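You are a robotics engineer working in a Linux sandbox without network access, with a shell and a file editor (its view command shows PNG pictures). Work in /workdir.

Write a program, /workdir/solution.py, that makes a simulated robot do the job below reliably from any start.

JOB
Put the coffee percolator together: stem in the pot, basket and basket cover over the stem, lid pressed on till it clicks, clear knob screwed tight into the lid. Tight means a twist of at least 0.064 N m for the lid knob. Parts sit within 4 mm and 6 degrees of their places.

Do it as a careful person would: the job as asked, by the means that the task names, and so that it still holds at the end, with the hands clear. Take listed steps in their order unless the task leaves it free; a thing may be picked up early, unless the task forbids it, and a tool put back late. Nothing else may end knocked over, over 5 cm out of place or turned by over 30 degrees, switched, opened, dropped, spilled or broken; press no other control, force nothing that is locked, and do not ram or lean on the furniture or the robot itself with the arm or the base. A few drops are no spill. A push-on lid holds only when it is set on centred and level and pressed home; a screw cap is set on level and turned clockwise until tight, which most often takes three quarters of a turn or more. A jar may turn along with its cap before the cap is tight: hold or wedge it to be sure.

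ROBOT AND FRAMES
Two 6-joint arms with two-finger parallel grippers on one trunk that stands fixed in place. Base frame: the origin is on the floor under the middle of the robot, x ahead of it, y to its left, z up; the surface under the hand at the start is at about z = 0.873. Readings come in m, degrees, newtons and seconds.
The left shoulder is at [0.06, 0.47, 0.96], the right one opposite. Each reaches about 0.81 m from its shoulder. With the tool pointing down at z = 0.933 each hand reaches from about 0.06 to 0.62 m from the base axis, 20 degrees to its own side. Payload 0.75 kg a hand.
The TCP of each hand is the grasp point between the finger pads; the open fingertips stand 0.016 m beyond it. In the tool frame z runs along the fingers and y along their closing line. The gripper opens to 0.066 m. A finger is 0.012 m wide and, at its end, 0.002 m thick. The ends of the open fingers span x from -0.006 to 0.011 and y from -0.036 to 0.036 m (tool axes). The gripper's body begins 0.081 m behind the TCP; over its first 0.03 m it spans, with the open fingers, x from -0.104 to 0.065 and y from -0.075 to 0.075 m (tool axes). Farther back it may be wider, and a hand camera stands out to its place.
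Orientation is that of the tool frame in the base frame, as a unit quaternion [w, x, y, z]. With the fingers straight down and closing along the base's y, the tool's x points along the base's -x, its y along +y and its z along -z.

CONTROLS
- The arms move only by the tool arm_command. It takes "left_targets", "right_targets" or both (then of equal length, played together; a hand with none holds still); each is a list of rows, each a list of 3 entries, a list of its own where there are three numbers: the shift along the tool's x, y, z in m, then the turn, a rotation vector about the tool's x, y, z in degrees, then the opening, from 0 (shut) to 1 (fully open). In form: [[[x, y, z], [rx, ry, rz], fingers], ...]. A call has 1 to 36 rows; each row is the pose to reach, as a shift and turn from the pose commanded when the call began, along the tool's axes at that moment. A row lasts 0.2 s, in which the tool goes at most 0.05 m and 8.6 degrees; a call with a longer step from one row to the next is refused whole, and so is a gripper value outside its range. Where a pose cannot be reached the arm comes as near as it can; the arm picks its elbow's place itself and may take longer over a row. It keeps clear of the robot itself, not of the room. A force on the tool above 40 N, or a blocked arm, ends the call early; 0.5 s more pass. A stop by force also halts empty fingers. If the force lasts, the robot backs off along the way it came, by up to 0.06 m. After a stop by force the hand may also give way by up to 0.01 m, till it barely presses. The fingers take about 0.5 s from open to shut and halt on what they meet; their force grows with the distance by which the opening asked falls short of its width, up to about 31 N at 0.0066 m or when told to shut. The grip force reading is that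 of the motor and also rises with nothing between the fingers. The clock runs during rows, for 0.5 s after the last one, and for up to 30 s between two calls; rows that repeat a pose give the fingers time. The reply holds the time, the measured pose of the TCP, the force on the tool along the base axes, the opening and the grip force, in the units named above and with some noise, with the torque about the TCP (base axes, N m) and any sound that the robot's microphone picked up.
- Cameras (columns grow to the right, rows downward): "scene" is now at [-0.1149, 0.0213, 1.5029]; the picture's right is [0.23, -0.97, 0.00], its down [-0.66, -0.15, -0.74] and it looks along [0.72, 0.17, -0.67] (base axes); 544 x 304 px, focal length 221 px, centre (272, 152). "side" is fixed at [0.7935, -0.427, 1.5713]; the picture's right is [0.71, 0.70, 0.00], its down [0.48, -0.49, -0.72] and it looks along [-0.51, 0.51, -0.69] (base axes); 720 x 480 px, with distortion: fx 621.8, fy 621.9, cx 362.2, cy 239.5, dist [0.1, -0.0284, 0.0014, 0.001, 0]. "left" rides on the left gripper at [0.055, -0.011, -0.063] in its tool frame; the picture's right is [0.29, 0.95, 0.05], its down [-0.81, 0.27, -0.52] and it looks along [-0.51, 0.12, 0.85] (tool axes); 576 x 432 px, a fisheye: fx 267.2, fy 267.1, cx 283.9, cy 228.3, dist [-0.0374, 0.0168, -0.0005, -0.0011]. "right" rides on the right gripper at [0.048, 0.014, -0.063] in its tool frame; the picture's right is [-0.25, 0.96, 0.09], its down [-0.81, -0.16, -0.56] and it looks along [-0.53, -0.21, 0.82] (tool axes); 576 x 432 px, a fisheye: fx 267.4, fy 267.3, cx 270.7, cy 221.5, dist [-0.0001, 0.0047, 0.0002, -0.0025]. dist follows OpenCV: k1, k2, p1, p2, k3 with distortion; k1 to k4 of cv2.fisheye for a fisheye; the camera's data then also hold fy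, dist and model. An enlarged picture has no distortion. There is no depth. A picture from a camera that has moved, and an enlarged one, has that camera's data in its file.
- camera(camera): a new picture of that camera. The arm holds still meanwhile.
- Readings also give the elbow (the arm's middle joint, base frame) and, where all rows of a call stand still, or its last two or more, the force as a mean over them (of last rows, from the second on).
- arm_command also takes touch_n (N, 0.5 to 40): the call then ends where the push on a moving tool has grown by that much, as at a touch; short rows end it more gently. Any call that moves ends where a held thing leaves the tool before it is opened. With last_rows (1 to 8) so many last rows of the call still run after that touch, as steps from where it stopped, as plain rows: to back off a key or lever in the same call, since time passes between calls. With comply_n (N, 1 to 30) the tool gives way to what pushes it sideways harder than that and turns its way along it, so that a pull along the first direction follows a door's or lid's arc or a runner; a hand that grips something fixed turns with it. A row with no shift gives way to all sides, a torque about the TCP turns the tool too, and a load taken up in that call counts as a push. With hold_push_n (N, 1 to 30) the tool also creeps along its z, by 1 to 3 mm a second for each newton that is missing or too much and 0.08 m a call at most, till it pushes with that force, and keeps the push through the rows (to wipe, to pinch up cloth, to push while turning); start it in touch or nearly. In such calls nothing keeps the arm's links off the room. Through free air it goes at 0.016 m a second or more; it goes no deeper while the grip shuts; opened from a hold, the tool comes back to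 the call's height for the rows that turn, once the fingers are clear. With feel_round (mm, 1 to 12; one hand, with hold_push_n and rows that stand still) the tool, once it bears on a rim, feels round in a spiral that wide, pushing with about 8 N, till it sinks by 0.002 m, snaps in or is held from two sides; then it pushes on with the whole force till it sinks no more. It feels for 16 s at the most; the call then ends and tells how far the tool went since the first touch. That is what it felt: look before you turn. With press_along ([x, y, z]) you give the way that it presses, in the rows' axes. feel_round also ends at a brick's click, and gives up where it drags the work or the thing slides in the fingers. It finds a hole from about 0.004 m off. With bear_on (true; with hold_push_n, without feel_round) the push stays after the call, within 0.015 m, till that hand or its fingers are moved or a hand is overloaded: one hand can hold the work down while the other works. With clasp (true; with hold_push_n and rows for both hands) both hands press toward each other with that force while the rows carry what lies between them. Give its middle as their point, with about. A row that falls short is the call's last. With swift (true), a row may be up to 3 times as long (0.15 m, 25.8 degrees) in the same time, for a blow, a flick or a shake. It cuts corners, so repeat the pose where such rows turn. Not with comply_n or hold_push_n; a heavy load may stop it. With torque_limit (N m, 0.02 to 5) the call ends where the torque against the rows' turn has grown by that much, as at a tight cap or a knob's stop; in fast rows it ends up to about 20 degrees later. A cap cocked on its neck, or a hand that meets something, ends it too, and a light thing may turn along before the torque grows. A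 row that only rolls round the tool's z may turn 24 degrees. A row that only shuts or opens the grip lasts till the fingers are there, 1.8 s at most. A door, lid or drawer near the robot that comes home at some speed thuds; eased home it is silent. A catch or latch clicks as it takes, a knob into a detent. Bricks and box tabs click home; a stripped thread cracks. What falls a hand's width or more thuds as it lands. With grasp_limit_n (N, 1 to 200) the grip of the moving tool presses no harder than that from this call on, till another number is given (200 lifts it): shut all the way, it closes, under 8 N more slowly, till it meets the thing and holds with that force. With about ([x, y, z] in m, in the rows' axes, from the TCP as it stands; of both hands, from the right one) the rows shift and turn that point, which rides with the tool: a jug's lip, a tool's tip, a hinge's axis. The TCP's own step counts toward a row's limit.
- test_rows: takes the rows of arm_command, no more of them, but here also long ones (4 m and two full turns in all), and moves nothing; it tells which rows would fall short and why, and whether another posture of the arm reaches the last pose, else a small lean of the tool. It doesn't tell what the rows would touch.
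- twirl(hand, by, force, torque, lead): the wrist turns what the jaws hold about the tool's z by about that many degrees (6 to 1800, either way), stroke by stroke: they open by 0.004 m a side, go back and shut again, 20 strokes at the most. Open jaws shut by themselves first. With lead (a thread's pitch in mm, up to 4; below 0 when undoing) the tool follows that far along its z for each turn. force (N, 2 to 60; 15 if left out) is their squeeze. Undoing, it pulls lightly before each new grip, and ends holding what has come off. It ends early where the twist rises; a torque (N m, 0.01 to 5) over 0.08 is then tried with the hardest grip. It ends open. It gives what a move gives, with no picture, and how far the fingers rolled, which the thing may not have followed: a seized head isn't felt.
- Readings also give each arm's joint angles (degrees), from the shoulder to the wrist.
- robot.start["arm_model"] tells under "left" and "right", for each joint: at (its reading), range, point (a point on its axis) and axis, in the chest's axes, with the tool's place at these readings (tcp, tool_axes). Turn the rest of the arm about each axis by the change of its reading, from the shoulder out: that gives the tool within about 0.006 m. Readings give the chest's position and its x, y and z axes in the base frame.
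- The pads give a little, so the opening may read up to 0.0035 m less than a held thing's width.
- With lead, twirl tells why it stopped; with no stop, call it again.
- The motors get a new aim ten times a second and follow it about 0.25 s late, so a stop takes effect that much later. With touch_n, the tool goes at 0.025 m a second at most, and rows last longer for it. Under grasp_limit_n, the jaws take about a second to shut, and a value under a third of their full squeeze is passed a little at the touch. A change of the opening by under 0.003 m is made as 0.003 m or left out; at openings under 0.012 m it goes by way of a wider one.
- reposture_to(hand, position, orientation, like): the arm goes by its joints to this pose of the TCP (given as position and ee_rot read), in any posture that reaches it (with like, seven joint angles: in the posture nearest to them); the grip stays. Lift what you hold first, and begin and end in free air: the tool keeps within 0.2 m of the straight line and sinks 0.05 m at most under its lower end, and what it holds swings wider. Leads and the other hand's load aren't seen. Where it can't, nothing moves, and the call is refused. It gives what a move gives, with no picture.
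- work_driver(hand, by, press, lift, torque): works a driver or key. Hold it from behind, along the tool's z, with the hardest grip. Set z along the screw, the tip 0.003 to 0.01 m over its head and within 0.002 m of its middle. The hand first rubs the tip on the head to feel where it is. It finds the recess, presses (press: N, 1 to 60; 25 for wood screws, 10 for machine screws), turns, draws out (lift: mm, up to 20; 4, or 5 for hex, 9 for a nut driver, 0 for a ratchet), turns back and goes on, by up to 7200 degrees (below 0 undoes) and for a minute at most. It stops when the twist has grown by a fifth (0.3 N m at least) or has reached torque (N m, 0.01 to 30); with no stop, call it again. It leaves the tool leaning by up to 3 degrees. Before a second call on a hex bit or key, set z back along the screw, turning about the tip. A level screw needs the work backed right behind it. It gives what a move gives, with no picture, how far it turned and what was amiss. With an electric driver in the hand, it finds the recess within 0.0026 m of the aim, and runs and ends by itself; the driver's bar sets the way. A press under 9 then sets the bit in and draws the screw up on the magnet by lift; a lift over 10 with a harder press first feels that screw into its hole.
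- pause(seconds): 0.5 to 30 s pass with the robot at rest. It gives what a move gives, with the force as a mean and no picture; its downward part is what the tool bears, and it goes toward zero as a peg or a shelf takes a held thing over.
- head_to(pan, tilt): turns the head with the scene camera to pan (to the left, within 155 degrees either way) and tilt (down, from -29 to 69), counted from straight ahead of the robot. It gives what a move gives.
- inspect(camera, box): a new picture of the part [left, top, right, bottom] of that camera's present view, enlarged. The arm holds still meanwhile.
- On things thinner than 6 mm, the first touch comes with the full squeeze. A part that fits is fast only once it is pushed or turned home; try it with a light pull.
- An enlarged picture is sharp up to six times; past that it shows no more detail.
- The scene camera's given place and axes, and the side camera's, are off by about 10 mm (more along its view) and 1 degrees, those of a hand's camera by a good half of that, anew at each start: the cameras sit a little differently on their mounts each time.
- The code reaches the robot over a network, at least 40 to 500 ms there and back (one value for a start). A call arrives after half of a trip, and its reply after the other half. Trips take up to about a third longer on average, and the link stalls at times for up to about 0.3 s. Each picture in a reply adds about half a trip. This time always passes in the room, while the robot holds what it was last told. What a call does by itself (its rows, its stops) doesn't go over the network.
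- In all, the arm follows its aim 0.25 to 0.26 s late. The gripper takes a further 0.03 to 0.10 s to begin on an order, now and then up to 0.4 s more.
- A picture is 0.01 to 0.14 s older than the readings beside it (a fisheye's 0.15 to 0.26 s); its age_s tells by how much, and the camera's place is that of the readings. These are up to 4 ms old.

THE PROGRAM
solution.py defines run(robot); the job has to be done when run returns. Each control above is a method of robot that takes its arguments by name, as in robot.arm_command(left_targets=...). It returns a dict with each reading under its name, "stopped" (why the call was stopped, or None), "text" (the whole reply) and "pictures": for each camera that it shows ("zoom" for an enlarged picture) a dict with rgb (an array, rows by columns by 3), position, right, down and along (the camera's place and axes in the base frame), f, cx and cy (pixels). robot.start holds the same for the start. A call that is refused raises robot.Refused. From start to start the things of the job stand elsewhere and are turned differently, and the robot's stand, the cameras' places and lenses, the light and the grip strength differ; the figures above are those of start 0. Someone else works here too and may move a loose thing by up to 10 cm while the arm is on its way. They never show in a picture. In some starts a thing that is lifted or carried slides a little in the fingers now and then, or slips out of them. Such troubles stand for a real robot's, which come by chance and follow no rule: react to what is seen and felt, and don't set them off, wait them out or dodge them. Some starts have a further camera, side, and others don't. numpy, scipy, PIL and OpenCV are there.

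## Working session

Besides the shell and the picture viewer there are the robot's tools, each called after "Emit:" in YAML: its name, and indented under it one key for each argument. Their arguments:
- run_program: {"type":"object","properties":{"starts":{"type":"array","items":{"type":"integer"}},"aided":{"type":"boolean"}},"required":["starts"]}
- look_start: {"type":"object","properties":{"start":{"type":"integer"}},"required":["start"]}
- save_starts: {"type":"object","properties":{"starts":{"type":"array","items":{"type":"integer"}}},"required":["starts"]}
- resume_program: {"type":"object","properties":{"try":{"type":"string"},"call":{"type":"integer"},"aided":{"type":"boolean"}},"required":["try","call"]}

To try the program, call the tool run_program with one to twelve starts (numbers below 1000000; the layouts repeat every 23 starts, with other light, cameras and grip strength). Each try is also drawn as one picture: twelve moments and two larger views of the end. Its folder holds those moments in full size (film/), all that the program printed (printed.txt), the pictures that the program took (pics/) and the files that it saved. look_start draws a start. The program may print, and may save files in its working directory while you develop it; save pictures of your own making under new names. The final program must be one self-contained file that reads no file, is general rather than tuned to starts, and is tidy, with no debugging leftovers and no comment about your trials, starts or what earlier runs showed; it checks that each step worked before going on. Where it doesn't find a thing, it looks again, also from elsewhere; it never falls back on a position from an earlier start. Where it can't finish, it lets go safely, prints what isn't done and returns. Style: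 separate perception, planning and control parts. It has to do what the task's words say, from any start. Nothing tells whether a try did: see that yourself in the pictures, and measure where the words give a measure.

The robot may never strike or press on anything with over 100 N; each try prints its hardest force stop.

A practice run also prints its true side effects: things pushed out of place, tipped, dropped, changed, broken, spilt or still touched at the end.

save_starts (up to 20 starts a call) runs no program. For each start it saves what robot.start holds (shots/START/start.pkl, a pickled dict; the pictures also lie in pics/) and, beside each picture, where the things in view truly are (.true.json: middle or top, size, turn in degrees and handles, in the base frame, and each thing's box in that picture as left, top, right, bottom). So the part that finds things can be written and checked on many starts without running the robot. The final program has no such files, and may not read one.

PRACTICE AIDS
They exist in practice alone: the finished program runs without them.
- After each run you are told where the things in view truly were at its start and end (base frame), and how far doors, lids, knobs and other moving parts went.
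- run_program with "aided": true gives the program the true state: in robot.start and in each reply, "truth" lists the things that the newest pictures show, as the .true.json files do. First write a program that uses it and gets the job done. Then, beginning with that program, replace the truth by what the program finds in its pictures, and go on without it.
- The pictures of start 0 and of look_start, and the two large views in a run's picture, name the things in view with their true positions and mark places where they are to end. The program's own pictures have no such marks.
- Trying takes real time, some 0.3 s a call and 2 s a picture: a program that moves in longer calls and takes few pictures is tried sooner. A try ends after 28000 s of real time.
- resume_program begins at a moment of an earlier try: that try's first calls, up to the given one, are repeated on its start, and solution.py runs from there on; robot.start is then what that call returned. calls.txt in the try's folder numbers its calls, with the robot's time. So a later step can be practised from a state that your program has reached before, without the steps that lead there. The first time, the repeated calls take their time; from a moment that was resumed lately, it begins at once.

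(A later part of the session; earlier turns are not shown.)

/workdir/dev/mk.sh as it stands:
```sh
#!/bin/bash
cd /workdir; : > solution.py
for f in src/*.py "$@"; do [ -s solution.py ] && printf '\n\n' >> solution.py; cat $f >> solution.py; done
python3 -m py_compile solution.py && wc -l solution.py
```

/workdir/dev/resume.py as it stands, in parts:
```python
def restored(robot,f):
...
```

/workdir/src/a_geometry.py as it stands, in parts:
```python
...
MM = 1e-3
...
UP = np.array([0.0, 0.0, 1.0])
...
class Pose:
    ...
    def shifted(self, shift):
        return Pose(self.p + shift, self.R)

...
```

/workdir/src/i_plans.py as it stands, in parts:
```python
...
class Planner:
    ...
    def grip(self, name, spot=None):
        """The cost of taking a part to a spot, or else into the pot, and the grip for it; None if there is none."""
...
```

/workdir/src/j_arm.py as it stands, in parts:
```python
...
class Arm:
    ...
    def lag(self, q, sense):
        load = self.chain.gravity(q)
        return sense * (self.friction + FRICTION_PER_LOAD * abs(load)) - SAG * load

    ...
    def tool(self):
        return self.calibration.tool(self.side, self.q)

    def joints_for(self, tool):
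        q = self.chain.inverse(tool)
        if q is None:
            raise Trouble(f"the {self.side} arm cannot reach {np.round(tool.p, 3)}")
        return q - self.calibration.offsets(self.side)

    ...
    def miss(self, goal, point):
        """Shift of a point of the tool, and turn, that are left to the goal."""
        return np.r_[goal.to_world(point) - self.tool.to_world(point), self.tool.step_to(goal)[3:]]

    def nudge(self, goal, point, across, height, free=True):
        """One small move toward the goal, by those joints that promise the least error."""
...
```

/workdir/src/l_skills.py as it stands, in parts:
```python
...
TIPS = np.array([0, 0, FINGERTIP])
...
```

View /workdir/view/m.png

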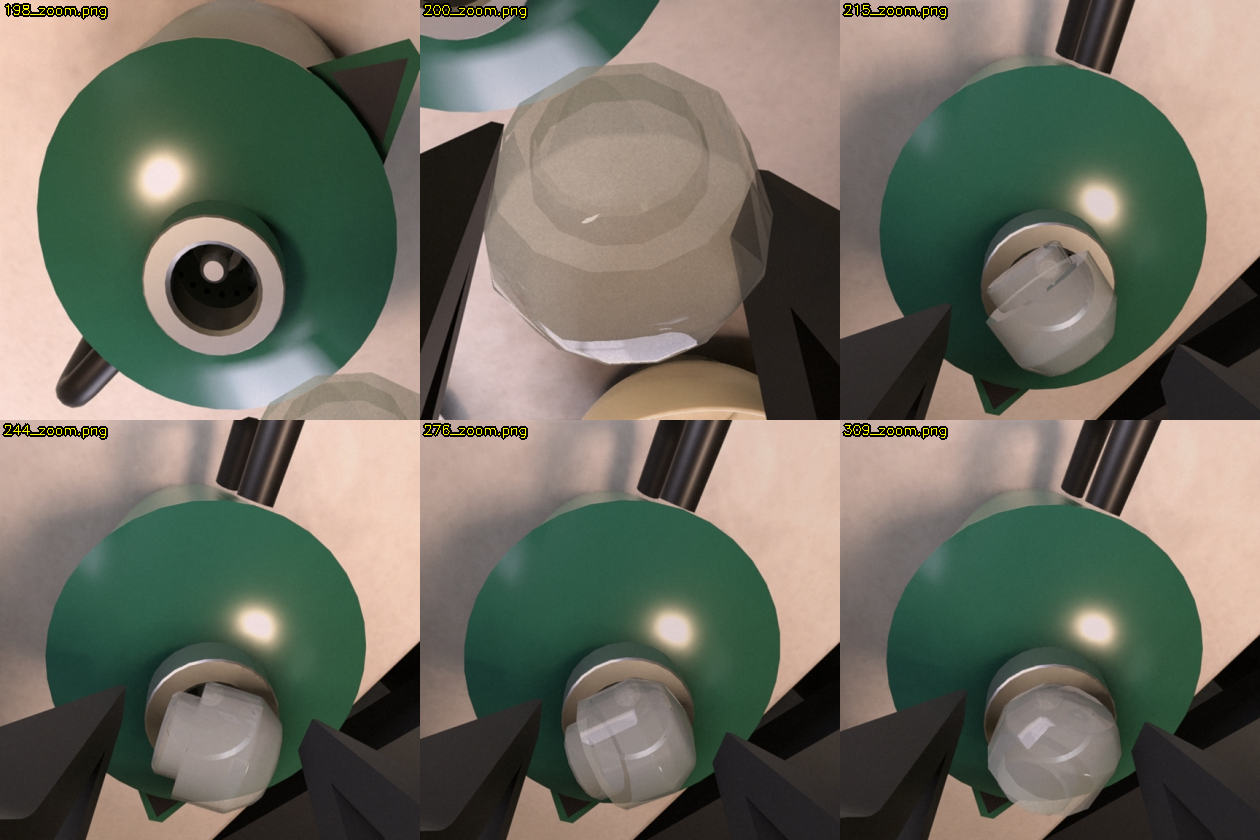

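```bash
cd /workdir; for d in runs/037* runs/032* runs/031*; do awk '/SET_IN left knob/{f=1} f&&/aim/{a=$0} f&&/settle/{s=$0} f&&/lower/{sub(/.*aim/,"",a); sub(/.*settle/,"",s); sub(/.*lower/,""); print substr(FILENAME,6,12), a, s, $0; f=0}' $d/log.txt | cut -c1-150; done; cat src/j_arm.py | sed -n 1,156p
```

```text
037_start127  [ -0.1   0.1 162.1] potz 0.9  [ 0.  -0.5  0.4]  True miss [ 0.5  0.4 -1.9] depth 3.0 q [50.6  7.4 84.  -0.  73.6 -0.5]
037_start128  [  0.1  -0.1 165. ] potz 0.2  [ 0.2 -0.1  0.3]  True miss [ 0.4 -0.2 -0.7] depth 3.0 q [ 52.4  19.2  64.7   1.4  91.9 132.3]
037_start129  [  0.   -0.  162.2] potz -0.2  [ 0.3  0.2 -0. ]  True miss [ 0.5  0.7 -2.7] depth 2.8 q [31.3 18.5 64.7  0.4 94.7 13.1]
037_start130  [ -0.1   0.1 159.7] potz 0.2  [ 0.   0.4 -0.1]  True miss [-0.7  1.  -0.5] depth 2.9 q [ 31.7   3.6  88.    8.1  70.5 -20.9]
037_start131  [ -0.3   0.  158.7] potz 0.9  [0.6 0.  0.9]  True miss [-0.3 -0.  -0.4] depth 3.0 q [ 38.3  14.   86.6 -32.9  40.4  46.6]
037_start132  [ -0.1   0.1 165.2] potz 0.4  [ 0.2 -0.6 -0.9]  True miss [-1.1  0.8 -2.7] depth 3.1 q [36.6 12.6 73.5  1.2 88.7 16.9]
037_start132  [  0.1   0.  165.2] potz 0.6  [ 0.2 -0.2  1.6]  True miss [ 0.3 -0.5 -0.5] depth 3.1 q [  36.    16.1   68.5    3.3   97.  -133.8]
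037_start133  [ -0.1  -0.1 155.9] potz 0.6  [-0.1 -0.4 -0.6]  True miss [-0.4 -0.7 -1.6] depth 2.9 q [41.9 15.2 73.3 -4.3 88.1 50.1]
037_start134  [ -0.2  -0.1 160.4] potz 0.4  [ 0.3  0.3 -0.3]  True miss [ 0.   0.7 -0.4] depth 3.0 q [35.4  9.8 77.3  1.1 81.3  6.5]
037_start135  [ -0.2   0.2 154.5] potz 0.8  [0.  0.4 0.3]  True miss [ 1.3  2.  -0.6] depth 2.9 q [ 26.2   0.  103.4  36.4  39.9 -54.6]
037_start136  [ -0.1   0.1 161.7] potz 0.4  [ 0.1 -0.5  1.1]  True miss [-0.2  1.3 -0.8] depth 3.0 q [ 45.4  -7.3 107.9  21.4  43.4 144.1]
037_start137  [ -0.3   0.1 159.7] potz 1.3  [ 0.1  0.2 -0.1]  True miss [-1.2  0.9 -1. ] depth 3.1 q [35.3 -1.3 98.1 -5.4 52.2  7.1]
037_start138  [ -0.1   0.  160.3] potz 0.2  [-0.   0.5 -0.1]  True miss [-1.1  0.7  0.1] depth 2.9 q [  49.7   -1.    97.1  -18.7   57.7 -143.9]
032_start115  [ -0.3   0.2 159.1] potz 0.8  [ 0.2 -0.4 -0.5]  True miss [ 0.1 -0.4  0. ] depth 3.1 q [44.1 15.2 70.5 -4.8 89.6 25.3]
032_start116  [ -0.1  -0.  166. ] potz 0.4  [-0.4  0.4 -0.8]  True miss [ 0.3  0.  -1.1] depth 3.1 q [43.  10.5 77.1  1.2 82.8  2.1]
032_start117  [ -0.2   0.1 165.5] potz 0.5  [ 0.2 -0.1  0.1]  True miss [-0.6  0.1 -0.9] depth 3.2 q [31.8  9.2 80.3  3.  77.9  3.6]
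032_start120  [ -0.1  -0.1 155.2] potz 0.2  [-0.2 -0.3 -1. ]  True miss [-2.2 -0.3 -1.6] depth 2.8 q [30.2 10.9 79.1 -6.4 83.4 52.3]
032_start121  [ -0.2   0.2 161.7] potz 0.3  [-0.  -0.3  0.6]  True miss [-0.6  0.1  0.1] depth 2.9 q [  55.3    6.2   86.4  -24.3   78.5 -117.6]
032_start122  [ -0.    0.  163.2] potz 0.3  [ 0.2 -0.5  0.5]  True miss [-1.3  0.4 -0.6] depth 3.1 q [ 40.5  14.9  71.1   1.3  86.8 -11.4]
032_start123  [ -0.2  -0.  153.7] potz 0.3  [ 0.6  0.  -0.3]  True miss [ 1.2  0.7 -0.5] depth 2.8 q [ 61.2  -1.1 106.4 -36.2  40.3  48.5]
032_start124  [  0.3  -0.2 154.2] potz -0.4  [ 0.7 -0.4 -0.4]  True miss [ 0.1  2.6 -0.5] depth 2.6 q [44.4 10.1 80.7  3.3 75.7  6. ]
032_start125  [ -0.1   0.  165.6] potz 0.5  [ 0.3 -0.2 -0.1]  True miss [-1.   0.2 -1.6] depth 3.2 q [40.6 18.7 66.2 -1.1 92.6 50.7]
032_start126  [ -0.   -0.1 153.6] potz 0.2  [-0.3  0.1  0.8]  True miss [-0.6 -0.2 -1.8] depth 2.8 q [ 51.2  20.4  66.3   5.7  87.6 109.6]
031_start28/  [ -0.2  -0.  155. ] potz 0.0  [-0.5  0.   0.6]  True miss [-1.2 -0.6  0.1] depth 2.8 q [ 34.9  -7.1 114.9 -44.6  37.6  65.7]
031_start42/  [ -0.1  -0.2 160.6] potz 0.2  [ 0.  -0.4 -0.2]  True miss [-0.8 -0.2  0. ] depth 2.9 q [35.3 10.8 75.9  1.5 81.6  5.8]
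031_start45/  [ -0.3  -0.  160. ] potz 0.8  [-0.4  0.4 -1.8]  True miss [-0.7 -0.3  0.2] depth 3.0 q [ 40.6   3.1  92.2 -13.2  57.8  24.1]
031_start97/  [ -0.    0.1 155. ] potz 0.2  [ 0.2 -0.5  0.7]  True miss [ 0.1  0.1 -1.3] depth 2.8 q [25.  10.5 79.   0.4 84.8 16.5]
# ---------------------------------------------------------------------------
# Control: one arm
# ---------------------------------------------------------------------------

SAG = np.array([0, 0.165, 0.147, 1.05, 1.0, 0]) * DEG
FRICTION = np.array([0.27, 0.22, 0.35, 0.17, 0.13, 0.3]) * DEG
FRICTION_PER_LOAD = np.array([0, 0.07, 0, 0, 0, 0]) * DEG
COMPLIANCE = np.array([0.29, 0.29, 0.29, 1.15, 1.15, 1.15]) * DEG
SCATTER_ONWARD = np.array([0.08, 0.10, 0.13, 0.15, 0.15, 0.15]) * DEG
SCATTER_BACK = np.array([0.12, 0.22, 0.33, 0.17, 0.17, 0.17]) * DEG


class Trouble(Exception):
    """A step did not go as it should."""


class Missing(Trouble):
    """A part is not where it was believed to be."""

    def __init__(self, name):
        super().__init__(f"the {name} is not where it was expected")
        self.name = name


class Arm:
    """Moves one arm in the calibrated frame, allowing for the sag and friction of its joints."""

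    def __init__(self, robot, side, calibration):
        self.robot, self.side, self.calibration = robot, side, calibration
        self.chain = calibration.chains[side]
        self.sounds = []
        self.read(robot.start)
        self.opening = self.gap
        self.sense, self.friction = np.zeros(6), FRICTION.copy()
        self.resync()

    def read(self, reply):
        self.reply = reply
        q = np.array(reply[self.side + "_joint angles"])[JOINTS] * DEG
        place = self.chain.forward(q).p
        J = self.chain.jacobian(q, place)[:3]
        miss = reply[self.side + "_position"] - place
        self.q = q + J.T @ np.linalg.solve(J @ J.T + 0.04 * np.eye(3), miss)
        self.gap = reply[self.side + "_finger_gap"]
        self.sounds += re.findall(r"[a-z]+", str(reply.get("heard") or ""))

    def resync(self):
        """Guesses the motors' aim afresh, after the robot has changed it by itself."""
        self.aim, self.unsure = self.q + self.lag(self.q, 0), np.ones(6, bool)

    def lag(self, q, sense):
        load = self.chain.gravity(q)
        return sense * (self.friction + FRICTION_PER_LOAD * abs(load)) - SAG * load

    @property
    def tool(self):
        return self.calibration.tool(self.side, self.q)

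    def joints_for(self, tool):
        q = self.chain.inverse(tool)
        if q is None:
            raise Trouble(f"the {self.side} arm cannot reach {np.round(tool.p, 3)}")
        return q - self.calibration.offsets(self.side)

    def send(self, aims):
        """Plays rows through these aims of the motors."""
        base = self.chain.forward(self.aim).inverse()
        poses = [base @ self.chain.forward(aim) for aim in aims]
        fingers = float(np.clip(self.opening / FULL_GAP, 0, 1))
        rows = [[pose.p.tolist(), (turn_vector(pose.R) / DEG).tolist(), fingers] for pose in poses]
        self.read(self.robot.arm_command(**{self.side + "_targets": rows}))
        self.aim = aims[-1]
        if self.reply["stopped"]:
            self.resync()
            raise Trouble(f"the {self.side} arm was stopped: {self.reply['stopped']}")

    def rows_between(self, a, b, pace):
        step = self.chain.forward(a).step_to(self.chain.forward(b))
        share = max(norm(step[:3]) / pace, norm(step[3:]) / (7 * DEG), abs(b - a).max() / (8 * DEG))
        if share <= 1:
            return [b]
        marks = np.linspace(a, b, int(np.ceil(1.1 * share)) + 1)
        return [row for p, q in zip(marks, marks[1:]) for row in self.rows_between(p, q, 1.2 * pace)]

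    def follow(self, path, pace=0.025, free=True):
        """Goes through a path of joint angles, by at most pace a row."""
        start, last, aims = self.q, self.q, [self.aim]
        for q in path:
            moving = abs(q - last) > 0.04 * DEG
            self.sense = np.where(moving, np.sign(q - last), self.sense)
            last = np.where(moving, q, last)
            aim = np.where(moving, q + self.lag(q, self.sense), aims[-1])
            aims += self.rows_between(aims[-1], aim, pace)
        aims = aims[1:] + aims[-1:]
        for first in range(0, len(aims), 36):
            self.send(aims[first:first + 36])
        if free:
            self.learn_lag(last != start, abs(self.q - start) > 0.3 * DEG)

    def learn_lag(self, driven, moved):
        """Takes in how far the driven joints came to rest behind their aim."""
        surplus = driven * (self.aim - self.q - self.lag(self.q, self.sense))
        lesson = 0.25 * surplus * ~self.unsure
        self.aim = self.aim - np.where(self.unsure, surplus, lesson)
        self.friction = np.clip(self.friction + self.sense * lesson, FRICTION - 0.25 * DEG,
                                FRICTION + 0.25 * DEG)
        self.unsure &= ~moved

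    def line(self, goal, pace=0.02, free=True):
        """Takes the tool straight to a pose."""
        self.follow([self.joints_for(pose) for pose in poses_between(self.tool, goal)], pace, free)

    def miss(self, goal, point):
        """Shift of a point of the tool, and turn, that are left to the goal."""
        return np.r_[goal.to_world(point) - self.tool.to_world(point), self.tool.step_to(goal)[3:]]

    def nudge(self, goal, point, across, height, free=True):
        """One small move toward the goal, by those joints that promise the least error."""
        weights = 1 / np.r_[across, across, height, [1.2 * DEG] * 3]
        miss = self.miss(goal, point) * weights
        J = self.chain.jacobian(self.q + self.calibration.offsets(self.side), self.tool.to_world(point))
        J *= weights[:, None]
        options = []
        for used in lattice(*[[0, 1]] * 6)[1:]:
            A = J * used
            step = np.linalg.solve(A.T @ A + np.eye(6) / (3 * DEG) ** 2, A.T @ miss)
            scatter = np.where(step * self.sense > 0, SCATTER_ONWARD, SCATTER_BACK)
            left = norm(miss - A @ step)
            options.append((left > 0.75 * norm(miss), left ** 2 + ((A * scatter) ** 2).sum(), step))
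        self.follow([self.q + min(options, key=lambda option: option[:2])[2]], 3 * MM, free)

    def settle(self, goal, point, across, height, tries=8):
        """Corrects till a point of the tool is where the goal has it; returns what is left."""
        for _ in range(tries):
            miss = self.miss(goal, point)
            if norm(miss[:2]) < across and abs(miss[2]) < height and norm(miss[3:]) < 2 * DEG:
                break
            self.nudge(goal, point, across, height)
        return self.miss(goal, point)[:3]

    def grip(self, opening):
        self.opening = opening
        self.send([self.aim] * 3)

    def shut(self):
        for _ in range(2):
            self.grip(0)

    def pushing(self, q, point, force):
        """The aim at which the arm, held up at q, pushes straight down on a point with that force."""
        lever = self.chain.jacobian(q + self.calibration.offsets(self.side), point)[2]
        return q + self.lag(q, 0) - COMPLIANCE * lever * force

    def twist(self):
        """The torque about the vertical that the tool feels."""
        return self.reply[self.side + "_wrist_torque"][2]
```

```bash
cd /workdir; cat dev/resume.py; cat dev/t_full.py | cut -c1-220; ls runs/037_start132/*.pkl | grep state | tr '\n' ' '
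```

```text
def restored(robot,f):
    D=pickle.load(open(f,'rb')); robot.start={**D['start'],**{k:v for k,v in robot.start.items() if k!='pictures'},'pictures':{}}
    r=robot.pause(seconds=0.5); robot.start.update({k:v for k,v in r.items() if k!='pictures'}); CALLS[0]=D['calls']+1
    J=Job(Counting(robot)); c,W=J.calibration,J.world; c.state,c.covariance=D['state'].copy(),D['cov']
    c.prior=c.state.copy(); c.SPREAD=np.where(np.diag(D['cov'])**.5<0.98*c.SPREAD,0.02*c.SPREAD,c.SPREAD)
    W.poses={k:Pose(*v) for k,v in D['poses'].items()}; W.fitted=list(D['fitted']); W.handle=D['handle']; W.worktop=Worktop.__new__(Worktop); W.worktop.__dict__=D['top']
    for h,k in zip(J.hands,D['calibrated']): h.calibrated=k
    J.surveyed=J.first_view=True
    return J
def truth(robot,cam='scene'): return {NAMES[t['name']]:(t['centre'],t['tilt'],t['yaw']) for t in robot.camera(camera=cam)['truth'] if t['name'] in NAMES}
trace(Scout,'calibrate','face'); trace(Job,'survey','seek','seek_in_pot','relocate','recover','put_aside')
trace(Hand,'take','set_down','draw_pot','set_in','let_go','seated','turn_knob','press_home','give_up_load')
def after(cls,n,fn):
    f=getattr(cls,n)
    def g(s,*a,**k):
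        r=f(s,*a,**k); fn(s,r,*a); return r
    setattr(cls,n,g)
def pit(h): return round(np.arctan2(-h.pose.axis[0],-h.pose.axis[2])/DEG)
after(Arm,'settle',lambda s,r,*a:log('  settle',r/MM))
after(Hand,'take',lambda s,r,n,h,*y:log('  took gap %.1f pitch %d'%(s.arm.gap/MM,pit(h)),'q',s.arm.q/DEG))
after(Hand,'lower',lambda s,r,e,d:log('  lower',r,'miss',s.arm.miss(e.shifted(-UP*d),s.held.pose.p)[:3]/MM,'depth %.1f'%(d/MM),'q',s.arm.q/DEG))
after(Hand,'aim_for',lambda s,r,n,y:log('  aim',(r-s.world.poses['pot'].p)/MM,'potz %.1f'%((s.world.poses['pot'].p[2]-s.world.counter)/MM)))
after(Hand,'turn_knob',lambda s,r,t,f:log('  twists',r,len(t),[round(x*100) for x in t[-16:]]))
after(Hand,'seated',lambda s,r,n:log('  seated',n,r))
after(Scout,'face',lambda s,r,*a:r or log('  face False'))
after(Job,'survey',lambda s,r:dump(s,'survey'))
LAST=[0]; after(Camera,'look',lambda s,r,*a:LAST.__setitem__(0,r))
_examine=Scout.examine
def examine(s,name,place,tilts,reach):
    DEPTH[0]+=1; g=_examine(s,name,place,tilts,reach); DEPTH[0]-=1; v=LAST[0]; S=s.screens(name)
    snap(v,[g] if g else [],S,'exam_'+name); keep(v,'exam_'+name,name=name,scale=s.calibration.scale,place=place,tilts=tilts,reach=reach,screens=[flat(x) for x in S])
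    log(f'  v{NP[0]} examine {name}',g and f'sc {g.score:.2f} sh {g.shown:.2f} {g.middle/MM} tilt {angle_between(UP,g.pose.axis)/DEG:.0f} way {bearing(g.pose.axis)/DEG:.0f}'); return g
Scout.examine=examine
_step=Job.step
def step(s):
    if s.surveyed and not any(h.load for h in s.hands) and not s.upset: dump(s,'c%03d'%CALLS[0])
    try: _step(s)
    except Trouble as e:
        if not getattr(e,'seen',0): log('TROUBLE',e)
        raise
Job.step=step
_run=run
def run(robot):
    _run(Counting(robot)); log('END')
runs/037_start132/state_c037.pkl runs/037_start132/state_c055.pkl runs/037_start132/state_c057.pkl runs/037_start132/state_c089.pkl runs/037_start132/state_c091.pkl runs/037_start132/state_c115.pkl runs/037_start132/state_c117.pkl runs/037_start132/state_c129.pkl runs/037_start132/state_c153.pkl runs/037_start132/state_c181.pkl runs/037_start132/state_c206.pkl runs/037_start132/state_c236.pkl runs/037_start132/state_c267.pkl runs/037_start132/state_c307.pkl runs/037_start132/state_c312.pkl runs/037_start132/state_c332.pkl runs/037_start132/state_c337.pkl runs/037_start132/state_c351.pkl runs/037_start132/state_c356.pkl runs/037_start132/state_c384.pkl runs/037_start132/state_c411.pkl runs/037_start132/state_survey.pkl 
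```

```bash
cd /workdir; cat > solution.py <<'EOF'
import numpy as np
def tell(robot,tag):
    r=robot.camera(camera='left')
    print(tag,'gap',r['left_finger_gap'],'tcp',r['left_position'],'F',r['left_contact_force'],[(t['name'][-4:],t['centre'],t['tilt']) for t in r['truth'] if t['name'] in('lid knob','percolator lid')])
def run(robot):
    tell(robot,'at')
    robot.arm_command(left_targets=[[[0,0,0],[0,0,0],0.0411/0.066]]*3); tell(robot,'open')
EOF
```

```text
(no output)
```

Emit:
resume_program:
  try: "037_start132"
  call: 179
  aided: true

```text
start 132: the program crashed; ended at 399 s after 1 calls; force stops 0; side effects: perc knob is still touched; picture: runs/038_start132/film.png
truly, at the start (base frame, m): percolator pot middle [0.465, 0.137, 0.94], turned -56.0 degrees; percolator stem middle [0.273, 0.356, 0.944], turned 99.0 degrees; percolator basket middle [0.465, 0.377, 0.893], turned 106.0 degrees; basket cover middle [0.334, 0.138, 0.88], turned -85.0 degrees; percolator lid middle [0.453, -0.095, 0.887], turned -117.0 degrees; lid knob middle [0.364, 0.033, 0.885], turned -130.0 degrees; dial middle [0.591, 0.406, 0.918], turned to 0.0 degrees (shut 0.0, open 355.0); kitchen timer middle [0.591, 0.406, 0.887], turned -34.0 degrees; utensil drawer middle [0.452, 0.146, 0.74], slid to 0.0 (shut 0.0, open 0.36); pepper shaker middle [0.639, 0.457, 0.912], turned -75.0 degrees
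truly, at the end (base frame, m): percolator pot middle [0.417, 0.189, 0.94], turned -56.0 degrees; percolator stem middle [0.409, 0.198, 0.948], turned 160.0 degrees; percolator basket middle [0.41, 0.198, 0.963], turned 28.0 degrees; basket cover middle [0.41, 0.198, 0.991], turned -73.0 degrees; percolator lid middle [0.409, 0.2, 1.019], turned -97.0 degrees; lid knob middle [0.411, 0.199, 1.05], turned -110.0 degrees; dial middle [0.591, 0.406, 0.918], turned to 0.0 degrees (shut 0.0, open 355.0); kitchen timer middle [0.591, 0.406, 0.887], turned -34.0 degrees; utensil drawer middle [0.452, 0.146, 0.74], slid to 0.0 (shut 0.0, open 0.36); tea bag middle [0.631, 0.015, 0.873]; pepper shaker middle [0.639, 0.457, 0.912], turned -75.0 degrees; tea bag middle [0.645, -0.048, 0.873]; cereal bowl middle [0.769, 0.246, 0.906], turned -72.0 degrees; dish brush middle [0.586, 0.502, 0.89], turned 15.0 degrees; salt shaker middle [0.727, 0.436, 0.915], turned -86.0 degrees; side plate middle [0.761, 0.016, 0.88], turned -28.0 degrees
truly, parts that move: dial turns from 0 (shut) to 355 (open) degrees: 0 at the start, 0 to 0 on the way, 0 at the end; utensil drawer slides from 0 (shut) to 360 (open) mm: 0 at the start, 0 to 0 on the way, 0 at the end
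Traceback (most recent call last):
  File "solution.py", line 6, in run
    tell(robot,'at')
    ~~~~^^^^^^^^^^^^
  File "solution.py", line 4, in tell
    print(tag,'gap',r['left_finger_gap'],'tcp',r['left_position'],'F',r['left_contact_force'],[(t['name'][-4:],t['centre'],t['tilt']) for t in r['truth'] if t['name'] in('lid knob','percolator lid')])
                    ~^^^^^^^^^^^^^^^^^^^
KeyError: 'left_finger_gap'
```

```bash
cd /workdir; cat > solution.py <<'EOF'
import numpy as np
def tell(robot,tag,r):
    c=robot.camera(camera='left')
    print(tag,'gap',r['left_finger_gap'],'tcp',r['left_position'],'F',r['left_contact_force'],[(t['name'][-4:],t['centre'],t['tilt']) for t in c['truth'] if t['name'] in('lid knob','percolator lid')])
def run(robot):
    tell(robot,'at',robot.start)
    tell(robot,'open',robot.arm_command(left_targets=[[[0,0,0],[0,0,0],0.0411/0.066]]*3))
    tell(robot,'up',robot.arm_command(left_targets=[[[0,0,-0.01*i],[0,0,0],0.0411/0.066] for i in range(1,6)]))
EOF
```

```text
(no output)
```

Emit:
resume_program:
  try: "037_start132"
  call: 179
  aided: true

```text
start 132: the program ran to its end; ended at 403 s after 5 calls; force stops 0; side effects: none; picture: runs/039_start132/film.png
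truly, at the start (base frame, m): percolator pot middle [0.465, 0.137, 0.94], turned -56.0 degrees; percolator stem middle [0.273, 0.356, 0.944], turned 99.0 degrees; percolator basket middle [0.465, 0.377, 0.893], turned 106.0 degrees; basket cover middle [0.334, 0.138, 0.88], turned -85.0 degrees; percolator lid middle [0.453, -0.095, 0.887], turned -117.0 degrees; lid knob middle [0.364, 0.033, 0.885], turned -130.0 degrees; dial middle [0.591, 0.406, 0.918], turned to 0.0 degrees (shut 0.0, open 355.0); kitchen timer middle [0.591, 0.406, 0.887], turned -34.0 degrees; utensil drawer middle [0.452, 0.146, 0.74], slid to 0.0 (shut 0.0, open 0.36); pepper shaker middle [0.639, 0.457, 0.912], turned -75.0 degrees
truly, at the end (base frame, m): percolator pot middle [0.417, 0.189, 0.94], turned -56.0 degrees; percolator stem middle [0.41, 0.198, 0.948], turned 160.0 degrees; basket cover middle [0.41, 0.198, 0.991], turned -74.0 degrees; percolator lid middle [0.41, 0.199, 1.019], turned -97.0 degrees; lid knob middle [0.409, 0.2, 1.048], turned -117.0 degrees; dial middle [0.591, 0.406, 0.918], turned to 0.0 degrees (shut 0.0, open 355.0); kitchen timer middle [0.591, 0.406, 0.887], turned -34.0 degrees; utensil drawer middle [0.452, 0.146, 0.74], slid to 0.0 (shut 0.0, open 0.36); tea bag middle [0.631, 0.015, 0.873]; pepper shaker middle [0.639, 0.457, 0.912], turned -75.0 degrees; tea bag middle [0.645, -0.048, 0.873]; cereal bowl middle [0.769, 0.246, 0.906], turned -72.0 degrees; dish brush middle [0.586, 0.502, 0.89], turned 15.0 degrees; salt shaker middle [0.727, 0.436, 0.915], turned -86.0 degrees
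truly, parts that move: dial turns from 0 (shut) to 355 (open) degrees: 0 at the start, 0 to 0 on the way, 0 at the end; utensil drawer slides from 0 (shut) to 360 (open) mm: 0 at the start, 0 to 0 on the way, 0 at the end
at gap 0.0304 tcp [0.4113, 0.2036, 1.0612] F [5.1, -3.1, 5.3] [(' lid', [0.409, 0.2, 1.019], 0), ('knob', [0.411, 0.199, 1.05], 2)]
open gap 0.0413 tcp [0.4113, 0.2036, 1.0611] F [4.3, -1.7, 2.2] [(' lid', [0.41, 0.199, 1.019], 0), ('knob', [0.409, 0.2, 1.048], 52)]
up gap 0.0413 tcp [0.4051, 0.2086, 1.1094] F [-3.3, 3.5, -4.0] [(' lid', [0.41, 0.199, 1.019], 0), ('knob', [0.409, 0.2, 1.048], 52)]
```

```bash
cd /workdir; cat > solution.py <<'EOF'
import numpy as np
def tell(robot,tag,r):
    c=robot.camera(camera='left')
    print(tag,'gap',r['left_finger_gap'],'tcp',r['left_position'],'F',r['left_contact_force'],[(t['name'][-4:],t['centre'],t['tilt']) for t in c['truth'] if t['name'] in('lid knob','percolator lid')])
def run(robot):
    tell(robot,'loose',robot.arm_command(left_targets=[[[0,0,0],[0,0,0],0.029/0.066]]*3))
    tell(robot,'loose',robot.arm_command(left_targets=[[[0,0,0],[0,0,0],0.033/0.066]]*3))
    tell(robot,'open',robot.arm_command(left_targets=[[[0,0,0],[0,0,0],0.0411/0.066]]*3))
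EOF
```

```text
(no output)
```

Emit:
resume_program:
  try: "037_start132"
  call: 179
  aided: true

```text
start 132: the program ran to its end; ended at 405 s after 6 calls; force stops 0; side effects: the hand isn't clear of perc knob; picture: runs/040_start132/film.png
truly, at the start (base frame, m): percolator pot middle [0.465, 0.137, 0.94], turned -56.0 degrees; percolator stem middle [0.273, 0.356, 0.944], turned 99.0 degrees; percolator basket middle [0.465, 0.377, 0.893], turned 106.0 degrees; basket cover middle [0.334, 0.138, 0.88], turned -85.0 degrees; percolator lid middle [0.453, -0.095, 0.887], turned -117.0 degrees; lid knob middle [0.364, 0.033, 0.885], turned -130.0 degrees; dial middle [0.591, 0.406, 0.918], turned to 0.0 degrees (shut 0.0, open 355.0); kitchen timer middle [0.591, 0.406, 0.887], turned -34.0 degrees; utensil drawer middle [0.452, 0.146, 0.74], slid to 0.0 (shut 0.0, open 0.36); pepper shaker middle [0.639, 0.457, 0.912], turned -75.0 degrees
truly, at the end (base frame, m): percolator pot middle [0.417, 0.189, 0.94], turned -56.0 degrees; percolator stem middle [0.409, 0.198, 0.948], turned 160.0 degrees; basket cover middle [0.41, 0.198, 0.991], turned -73.0 degrees; percolator lid middle [0.41, 0.199, 1.019], turned -97.0 degrees; lid knob middle [0.41, 0.199, 1.047], turned -110.0 degrees; dial middle [0.591, 0.406, 0.918], turned to 0.0 degrees (shut 0.0, open 355.0); kitchen timer middle [0.591, 0.406, 0.887], turned -34.0 degrees; utensil drawer middle [0.452, 0.146, 0.74], slid to 0.0 (shut 0.0, open 0.36); tea bag middle [0.631, 0.015, 0.873]; pepper shaker middle [0.639, 0.457, 0.912], turned -75.0 degrees; tea bag middle [0.645, -0.048, 0.873]; cereal bowl middle [0.769, 0.246, 0.906], turned -72.0 degrees;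 dish brush middle [0.586, 0.502, 0.89], turned 15.0 degrees; salt shaker middle [0.727, 0.436, 0.915], turned -86.0 degrees; side plate middle [0.761, 0.016, 0.88], turned -28.0 degrees
truly, parts that move: dial turns from 0 (shut) to 355 (open) degrees: 0 at the start, 0 to 0 on the way, 0 at the end; utensil drawer slides from 0 (shut) to 360 (open) mm: 0 at the start, 0 to 0 on the way, 0 at the end
loose gap 0.0308 tcp [0.4113, 0.2036, 1.0612] F [3.7, -1.8, 2.7] [(' lid', [0.409, 0.2, 1.019], 0), ('knob', [0.411, 0.199, 1.05], 2)]
loose gap 0.0328 tcp [0.4113, 0.2036, 1.0612] F [3.2, -1.7, 2.1] [(' lid', [0.41, 0.199, 1.019], 0), ('knob', [0.41, 0.199, 1.047], 0)]
open gap 0.041 tcp [0.4112, 0.2036, 1.0612] F [3.7, -1.8, 2.7] [(' lid', [0.41, 0.199, 1.019], 0), ('knob', [0.41, 0.199, 1.047], 0)]
```

```bash
cd /workdir; sed -i '/0.029\/0.066/d; s/0.033\/0.066/0.0334\/0.066/' solution.py; tail -3 solution.py
```

```text
def run(robot):
    tell(robot,'loose',robot.arm_command(left_targets=[[[0,0,0],[0,0,0],0.0334/0.066]]*3))
    tell(robot,'open',robot.arm_command(left_targets=[[[0,0,0],[0,0,0],0.0411/0.066]]*3))
```

Emit:
resume_program:
  try: "037_start132"
  call: 179
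  aided: true

```text
start 132: the program ran to its end; ended at 402 s after 4 calls; force stops 0; side effects: the hand isn't clear of perc knob; picture: runs/041_start132/film.png
truly, at the start (base frame, m): percolator pot middle [0.465, 0.137, 0.94], turned -56.0 degrees; percolator stem middle [0.273, 0.356, 0.944], turned 99.0 degrees; percolator basket middle [0.465, 0.377, 0.893], turned 106.0 degrees; basket cover middle [0.334, 0.138, 0.88], turned -85.0 degrees; percolator lid middle [0.453, -0.095, 0.887], turned -117.0 degrees; lid knob middle [0.364, 0.033, 0.885], turned -130.0 degrees; dial middle [0.591, 0.406, 0.918], turned to 0.0 degrees (shut 0.0, open 355.0); kitchen timer middle [0.591, 0.406, 0.887], turned -34.0 degrees; utensil drawer middle [0.452, 0.146, 0.74], slid to 0.0 (shut 0.0, open 0.36); pepper shaker middle [0.639, 0.457, 0.912], turned -75.0 degrees
truly, at the end (base frame, m): percolator pot middle [0.417, 0.189, 0.94], turned -56.0 degrees; percolator stem middle [0.41, 0.198, 0.948], turned 160.0 degrees; basket cover middle [0.41, 0.198, 0.991], turned -73.0 degrees; percolator lid middle [0.41, 0.199, 1.019], turned -97.0 degrees; lid knob middle [0.409, 0.199, 1.048], turned -104.0 degrees; dial middle [0.591, 0.406, 0.918], turned to 0.0 degrees (shut 0.0, open 355.0); kitchen timer middle [0.591, 0.406, 0.887], turned -34.0 degrees; utensil drawer middle [0.452, 0.146, 0.74], slid to 0.0 (shut 0.0, open 0.36); tea bag middle [0.631, 0.015, 0.873]; pepper shaker middle [0.639, 0.457, 0.912], turned -75.0 degrees; tea bag middle [0.645, -0.048, 0.873]; cereal bowl middle [0.769, 0.246, 0.906], turned -72.0 degrees; dish brush middle [0.586, 0.502, 0.89], turned 15.0 degrees; salt shaker middle [0.727, 0.436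, 0.915], turned -86.0 degrees; side plate middle [0.761, 0.016, 0.88], turned -28.0 degrees
truly, parts that move: dial turns from 0 (shut) to 355 (open) degrees: 0 at the start, 0 to 0 on the way, 0 at the end; utensil drawer slides from 0 (shut) to 360 (open) mm: 0 at the start, 0 to 0 on the way, 0 at the end
loose gap 0.0335 tcp [0.4113, 0.2036, 1.0611] F [4.2, -2.1, 2.0] [(' lid', [0.41, 0.199, 1.019], 0), ('knob', [0.409, 0.199, 1.048], 53)]
open gap 0.0413 tcp [0.4113, 0.2036, 1.0611] F [3.2, -1.7, 2.1] [(' lid', [0.41, 0.199, 1.019], 0), ('knob', [0.409, 0.199, 1.048], 53)]
```

```bash
cd /workdir; sed -i 's/0.0334\/0.066/0.0299\/0.066/' solution.py; tail -3 solution.py
```

```text
def run(robot):
    tell(robot,'loose',robot.arm_command(left_targets=[[[0,0,0],[0,0,0],0.0299/0.066]]*3))
    tell(robot,'open',robot.arm_command(left_targets=[[[0,0,0],[0,0,0],0.0411/0.066]]*3))
```

Emit:
resume_program:
  try: "037_start132"
  call: 179
  aided: true

```text
start 132: the program ran to its end; ended at 402 s after 4 calls; force stops 0; side effects: the hand isn't clear of perc knob; picture: runs/042_start132/film.png
truly, at the start (base frame, m): percolator pot middle [0.465, 0.137, 0.94], turned -56.0 degrees; percolator stem middle [0.273, 0.356, 0.944], turned 99.0 degrees; percolator basket middle [0.465, 0.377, 0.893], turned 106.0 degrees; basket cover middle [0.334, 0.138, 0.88], turned -85.0 degrees; percolator lid middle [0.453, -0.095, 0.887], turned -117.0 degrees; lid knob middle [0.364, 0.033, 0.885], turned -130.0 degrees; dial middle [0.591, 0.406, 0.918], turned to 0.0 degrees (shut 0.0, open 355.0); kitchen timer middle [0.591, 0.406, 0.887], turned -34.0 degrees; utensil drawer middle [0.452, 0.146, 0.74], slid to 0.0 (shut 0.0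, open 0.36); pepper shaker middle [0.639, 0.457, 0.912], turned -75.0 degrees
truly, at the end (base frame, m): percolator pot middle [0.43, 0.183, 0.94], turned -59.0 degrees; basket cover middle [0.422, 0.195, 0.991], turned -76.0 degrees; percolator lid middle [0.423, 0.194, 1.019], turned -100.0 degrees; lid knob middle [0.423, 0.194, 1.047], turned -94.0 degrees; dial middle [0.591, 0.406, 0.918], turned to 0.0 degrees (shut 0.0, open 355.0); kitchen timer middle [0.591, 0.406, 0.887], turned -34.0 degrees; utensil drawer middle [0.452, 0.146, 0.74], slid to 0.0 (shut 0.0, open 0.36); tea bag middle [0.631, 0.015, 0.873]; pepper shaker middle [0.639, 0.457, 0.912], turned -75.0 degrees; tea bag middle [0.645, -0.048, 0.873]; cereal bowl middle [0.769, 0.246, 0.906], turned -72.0 degrees; dish brush middle [0.586, 0.502, 0.89], turned 15.0 degrees; salt shaker middle [0.727, 0.436, 0.915], turned -86.0 degrees; side plate middle [0.761, 0.016, 0.88], turned -28.0 degrees
truly, parts that move: dial turns from 0 (shut) to 355 (open) degrees: 0 at the start, 0 to 0 on the way, 0 at the end; utensil drawer slides from 0 (shut) to 360 (open) mm: 0 at the start, 0 to 0 on the way, 0 at the end
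loose gap 0.0304 tcp [0.4112, 0.2036, 1.0611] F [5.4, -3.2, 5.0] [(' lid', [0.409, 0.2, 1.019], 0), ('knob', [0.411, 0.199, 1.049], 1)]
open gap 0.0413 tcp [0.4106, 0.2035, 1.0609] F [4.0, -1.9, 1.7] [(' lid', [0.423, 0.194, 1.019], 0), ('knob', [0.423, 0.194, 1.047], 0)]
```

```bash
cd /workdir; cat > solution.py <<'EOF'
import numpy as np
def tell(robot,tag,r):
    c=robot.camera(camera='left')
    print(tag,'gap',r['left_finger_gap'],r['left_gripper_force'],'tcp',r['left_position'],'F',r['left_contact_force'],r.get('heard'),[(t['name'][-4:],t['centre'],t['tilt']) for t in c['truth'] if t['name'] in('lid knob','percolator lid')])
def run(robot):
    for _ in range(3): tell(robot,'up',robot.arm_command(left_targets=[[[0,0,-0.002],[0,0,0],0]]*3))
    tell(robot,'open',robot.arm_command(left_targets=[[[0,0,0],[0,0,0],0.0411/0.066]]*3))
EOF
```

```text
(no output)
```

Emit:
resume_program:
  try: "037_start132"
  call: 179
  aided: true

```text
start 132: the program ran to its end; ended at 407 s after 8 calls; force stops 0; side effects: the hand isn't clear of perc knob; picture: runs/043_start132/film.png
truly, at the start (base frame, m): percolator pot middle [0.465, 0.137, 0.94], turned -56.0 degrees; percolator stem middle [0.273, 0.356, 0.944], turned 99.0 degrees; percolator basket middle [0.465, 0.377, 0.893], turned 106.0 degrees; basket cover middle [0.334, 0.138, 0.88], turned -85.0 degrees; percolator lid middle [0.453, -0.095, 0.887], turned -117.0 degrees; lid knob middle [0.364, 0.033, 0.885], turned -130.0 degrees; dial middle [0.591, 0.406, 0.918], turned to 0.0 degrees (shut 0.0, open 355.0); kitchen timer middle [0.591, 0.406, 0.887], turned -34.0 degrees; utensil drawer middle [0.452, 0.146, 0.74], slid to 0.0 (shut 0.0, open 0.36); pepper shaker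 middle [0.639, 0.457, 0.912], turned -75.0 degrees
truly, at the end (base frame, m): percolator pot middle [0.417, 0.189, 0.94], turned -56.0 degrees; percolator stem middle [0.409, 0.199, 0.948], turned 160.0 degrees; basket cover middle [0.409, 0.199, 0.991], turned -73.0 degrees; percolator lid middle [0.409, 0.2, 1.019], turned -97.0 degrees; lid knob middle [0.409, 0.2, 1.047], turned -112.0 degrees; dial middle [0.591, 0.406, 0.918], turned to 0.0 degrees (shut 0.0, open 355.0); kitchen timer middle [0.591, 0.406, 0.887], turned -34.0 degrees; utensil drawer middle [0.452, 0.146, 0.74], slid to 0.0 (shut 0.0, open 0.36); tea bag middle [0.631, 0.015, 0.873]; pepper shaker middle [0.639, 0.457, 0.912], turned -75.0 degrees; tea bag middle [0.645, -0.048, 0.873]; cereal bowl middle [0.769, 0.246, 0.906], turned -72.0 degrees; dish brush middle [0.586, 0.502, 0.89], turned 15.0 degrees; salt shaker middle [0.727, 0.436, 0.915], turned -86.0 degrees; side plate middle [0.761, 0.016, 0.88], turned -28.0 degrees
truly, parts that move: dial turns from 0 (shut) to 355 (open) degrees: 0 at the start, 0 to 0 on the way, 0 at the end; utensil drawer slides from 0 (shut) to 360 (open) mm: 0 at the start, 0 to 0 on the way, 0 at the end
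up gap 0.0304 32.4 tcp [0.411, 0.2038, 1.0611] F [4.5, -2.2, 1.0] None [(' lid', [0.409, 0.2, 1.019], 0), ('knob', [0.411, 0.199, 1.049], 1)]
up gap 0.0304 32.3 tcp [0.4097, 0.2046, 1.061] F [0.5, 0.7, -2.3] None [(' lid', [0.41, 0.2, 1.019], 0), ('knob', [0.41, 0.2, 1.049], 1)]
up gap 0.0304 32.4 tcp [0.4091, 0.2054, 1.0609] F [-0.5, 0.9, -4.1] None [(' lid', [0.409, 0.2, 1.019], 0), ('knob', [0.409, 0.201, 1.049], 1)]
open gap 0.0413 0.0 tcp [0.409, 0.205, 1.0629] F [-1.5, 2.5, -3.3] None [(' lid', [0.409, 0.2, 1.019], 0), ('knob', [0.409, 0.2, 1.047], 0)]
```

```bash
cd /workdir; cat > solution.py <<'EOF'
import numpy as np
def tell(robot,tag,r):
    c=robot.camera(camera='left')
    print(tag,'gap',r['left_finger_gap'],r['left_gripper_force'],'tcp',r['left_position'],'F',r['left_contact_force'],r.get('heard'),[(t['name'][-4:],t['centre'],t['tilt']) for t in c['truth'] if t['name'] in('lid knob','percolator lid')])
def run(robot):
    for o in (0.0254,0.0289,0.0324,0.0411): tell(robot,'open',robot.arm_command(left_targets=[[[0,0,0],[0,0,0],o/0.066]]*3))
EOF
```

```text
(no output)
```

Emit:
resume_program:
  try: "037_start132"
  call: 179
  aided: true

```text
start 132: the program ran to its end; ended at 407 s after 8 calls; force stops 0; side effects: the hand isn't clear of perc knob; picture: runs/044_start132/film.png
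truly, at the start (base frame, m): percolator pot middle [0.465, 0.137, 0.94], turned -56.0 degrees; percolator stem middle [0.273, 0.356, 0.944], turned 99.0 degrees; percolator basket middle [0.465, 0.377, 0.893], turned 106.0 degrees; basket cover middle [0.334, 0.138, 0.88], turned -85.0 degrees; percolator lid middle [0.453, -0.095, 0.887], turned -117.0 degrees; lid knob middle [0.364, 0.033, 0.885], turned -130.0 degrees; dial middle [0.591, 0.406, 0.918], turned to 0.0 degrees (shut 0.0, open 355.0); kitchen timer middle [0.591, 0.406, 0.887], turned -34.0 degrees; utensil drawer middle [0.452, 0.146, 0.74], slid to 0.0 (shut 0.0, open 0.36); pepper shaker middle [0.639, 0.457, 0.912], turned -75.0 degrees
truly, at the end (base frame, m): percolator pot middle [0.423, 0.185, 0.94], turned -60.0 degrees; basket cover middle [0.417, 0.196, 0.991], turned -75.0 degrees; percolator lid middle [0.416, 0.196, 1.019], turned -100.0 degrees; lid knob middle [0.416, 0.196, 1.047], turned -100.0 degrees; dial middle [0.591, 0.406, 0.918], turned to 0.0 degrees (shut 0.0, open 355.0); kitchen timer middle [0.591, 0.406, 0.887], turned -34.0 degrees; utensil drawer middle [0.452, 0.146, 0.74], slid to 0.0 (shut 0.0, open 0.36); tea bag middle [0.631, 0.015, 0.873]; pepper shaker middle [0.639, 0.457, 0.912], turned -75.0 degrees; tea bag middle [0.645, -0.048, 0.873]; cereal bowl middle [0.769, 0.246, 0.906], turned -72.0 degrees; dish brush middle [0.586, 0.502, 0.89], turned 15.0 degrees; salt shaker middle [0.727, 0.436, 0.915], turned -86.0 degrees; side plate middle [0.761, 0.016, 0.88], turned -28.0 degrees
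truly, parts that move: dial turns from 0 (shut) to 355 (open) degrees: 0 at the start, 0 to 0 on the way, 0 at the end; utensil drawer slides from 0 (shut) to 360 (open) mm: 0 at the start, 0 to 0 on the way, 0 at the end
open gap 0.0304 32.4 tcp [0.4112, 0.2036, 1.0611] F [5.4, -3.2, 5.0] None [(' lid', [0.409, 0.2, 1.019], 0), ('knob', [0.411, 0.199, 1.049], 1)]
open gap 0.0308 11.2 tcp [0.4111, 0.2036, 1.061] F [2.5, -3.0, 2.6] None [(' lid', [0.409, 0.2, 1.019], 0), ('knob', [0.411, 0.199, 1.049], 1)]
open gap 0.0328 0.0 tcp [0.4117, 0.203, 1.0603] F [5.6, -4.4, 2.4] None [(' lid', [0.416, 0.196, 1.019], 0), ('knob', [0.416, 0.196, 1.047], 0)]
open gap 0.041 0.1 tcp [0.4117, 0.203, 1.0603] F [4.0, -2.6, 2.1] None [(' lid', [0.416, 0.196, 1.019], 0), ('knob', [0.416, 0.196, 1.047], 0)]
```

```bash
cd /workdir; cat > /tmp/t.py <<'EOF'
def tell(robot,tag,r):
    c=robot.camera(camera='left')
    print(tag,'tcp',r['left_position'],'F',r['left_contact_force'],r.get('heard'),[(t['name'][-4:],t['centre'],t['tilt']) for t in c['truth'] if t['name'] in('lid knob','percolator lid')])
def run(robot):
    J=restored(robot,'/workdir/runs/037_start132/state_c153.pkl'); arm=J.worker.arm; arm.opening=0; foot=TIPS+[0,0,0.009]
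    goal=arm.tool.shifted(np.array([-1.1,0.8,-4.7])*MM); q=arm.joints_for(goal); arm.sense=np.sign(q-arm.joints_for(goal.shifted(UP*0.008))); arm.aim=q+arm.lag(q,arm.sense); arm.unsure[:]=False
    for _ in range(3):
        if -arm.miss(goal,foot)[2]>3.5*MM: arm.nudge(goal,foot,0.6*MM,2*MM,free=False); tell(robot,np.round(arm.miss(goal,foot)[:3]/MM,1),arm.reply)
    arm.grip(0.0411); tell(robot,'open',arm.reply)
EOF
dev/mk.sh dev/dbg.py dev/resume.py /tmp/t.py
```

```text
2519 solution.py
```

Emit:
resume_program:
  try: "037_start132"
  call: 179
  aided: true

```text
start 132: the program ran to its end; ended at 409 s after 12 calls; force stops 0; side effects: the hand isn't clear of perc knob; picture: runs/045_start132/film.png
truly, at the start (base frame, m): percolator pot middle [0.465, 0.137, 0.94], turned -56.0 degrees; percolator stem middle [0.273, 0.356, 0.944], turned 99.0 degrees; percolator basket middle [0.465, 0.377, 0.893], turned 106.0 degrees; basket cover middle [0.334, 0.138, 0.88], turned -85.0 degrees; percolator lid middle [0.453, -0.095, 0.887], turned -117.0 degrees; lid knob middle [0.364, 0.033, 0.885], turned -130.0 degrees; dial middle [0.591, 0.406, 0.918], turned to 0.0 degrees (shut 0.0, open 355.0); kitchen timer middle [0.591, 0.406, 0.887], turned -34.0 degrees; utensil drawer middle [0.452, 0.146, 0.74], slid to 0.0 (shut 0.0, open 0.36); pepper shaker middle [0.639, 0.457, 0.912], turned -75.0 degrees
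truly, at the end (base frame, m): percolator pot middle [0.417, 0.188, 0.94], turned -56.0 degrees; percolator stem middle [0.409, 0.199, 0.948], turned 159.0 degrees; basket cover middle [0.409, 0.199, 0.991], turned -73.0 degrees; percolator lid middle [0.41, 0.199, 1.019], turned -97.0 degrees; lid knob middle [0.41, 0.199, 1.047], turned -109.0 degrees; dial middle [0.591, 0.406, 0.918], turned to 0.0 degrees (shut 0.0, open 355.0); kitchen timer middle [0.591, 0.406, 0.887], turned -34.0 degrees; utensil drawer middle [0.452, 0.146, 0.74], slid to 0.0 (shut 0.0, open 0.36); tea bag middle [0.631, 0.015, 0.873]; pepper shaker middle [0.639, 0.457, 0.912], turned -75.0 degrees; tea bag middle [0.645, -0.048, 0.873]; cereal bowl middle [0.769, 0.246, 0.906], turned -72.0 degrees; dish brush middle [0.586, 0.502, 0.89], turned 15.0 degrees; salt shaker middle [0.727, 0.436, 0.915], turned -86.0 degrees; side plate middle [0.761, 0.016, 0.88], turned -28.0 degrees
truly, parts that move: dial turns from 0 (shut) to 355 (open) degrees: 0 at the start, 0 to 0 on the way, 0 at the end; utensil drawer slides from 0 (shut) to 360 (open) mm: 0 at the start, 0 to 0 on the way, 0 at the end
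[-0.   0.6 -4. ] tcp [0.4102, 0.2039, 1.0604] F [3.5, -1.6, -0.2] None [(' lid', [0.41, 0.199, 1.019], 0), ('knob', [0.41, 0.199, 1.049], 1)]
[-0.   0.6 -4. ] tcp [0.4102, 0.2039, 1.0604] F [3.3, -1.8, -0.2] None [(' lid', [0.41, 0.199, 1.019], 0), ('knob', [0.41, 0.199, 1.049], 1)]
[-0.   0.6 -4. ] tcp [0.4102, 0.2039, 1.0604] F [2.3, -1.8, -0.1] None [(' lid', [0.41, 0.199, 1.019], 0), ('knob', [0.41, 0.199, 1.049], 1)]
open tcp [0.4102, 0.2038, 1.0604] F [3.5, -2.3, 0.2] None [(' lid', [0.41, 0.199, 1.019], 0), ('knob', [0.41, 0.199, 1.047], 0)]
```

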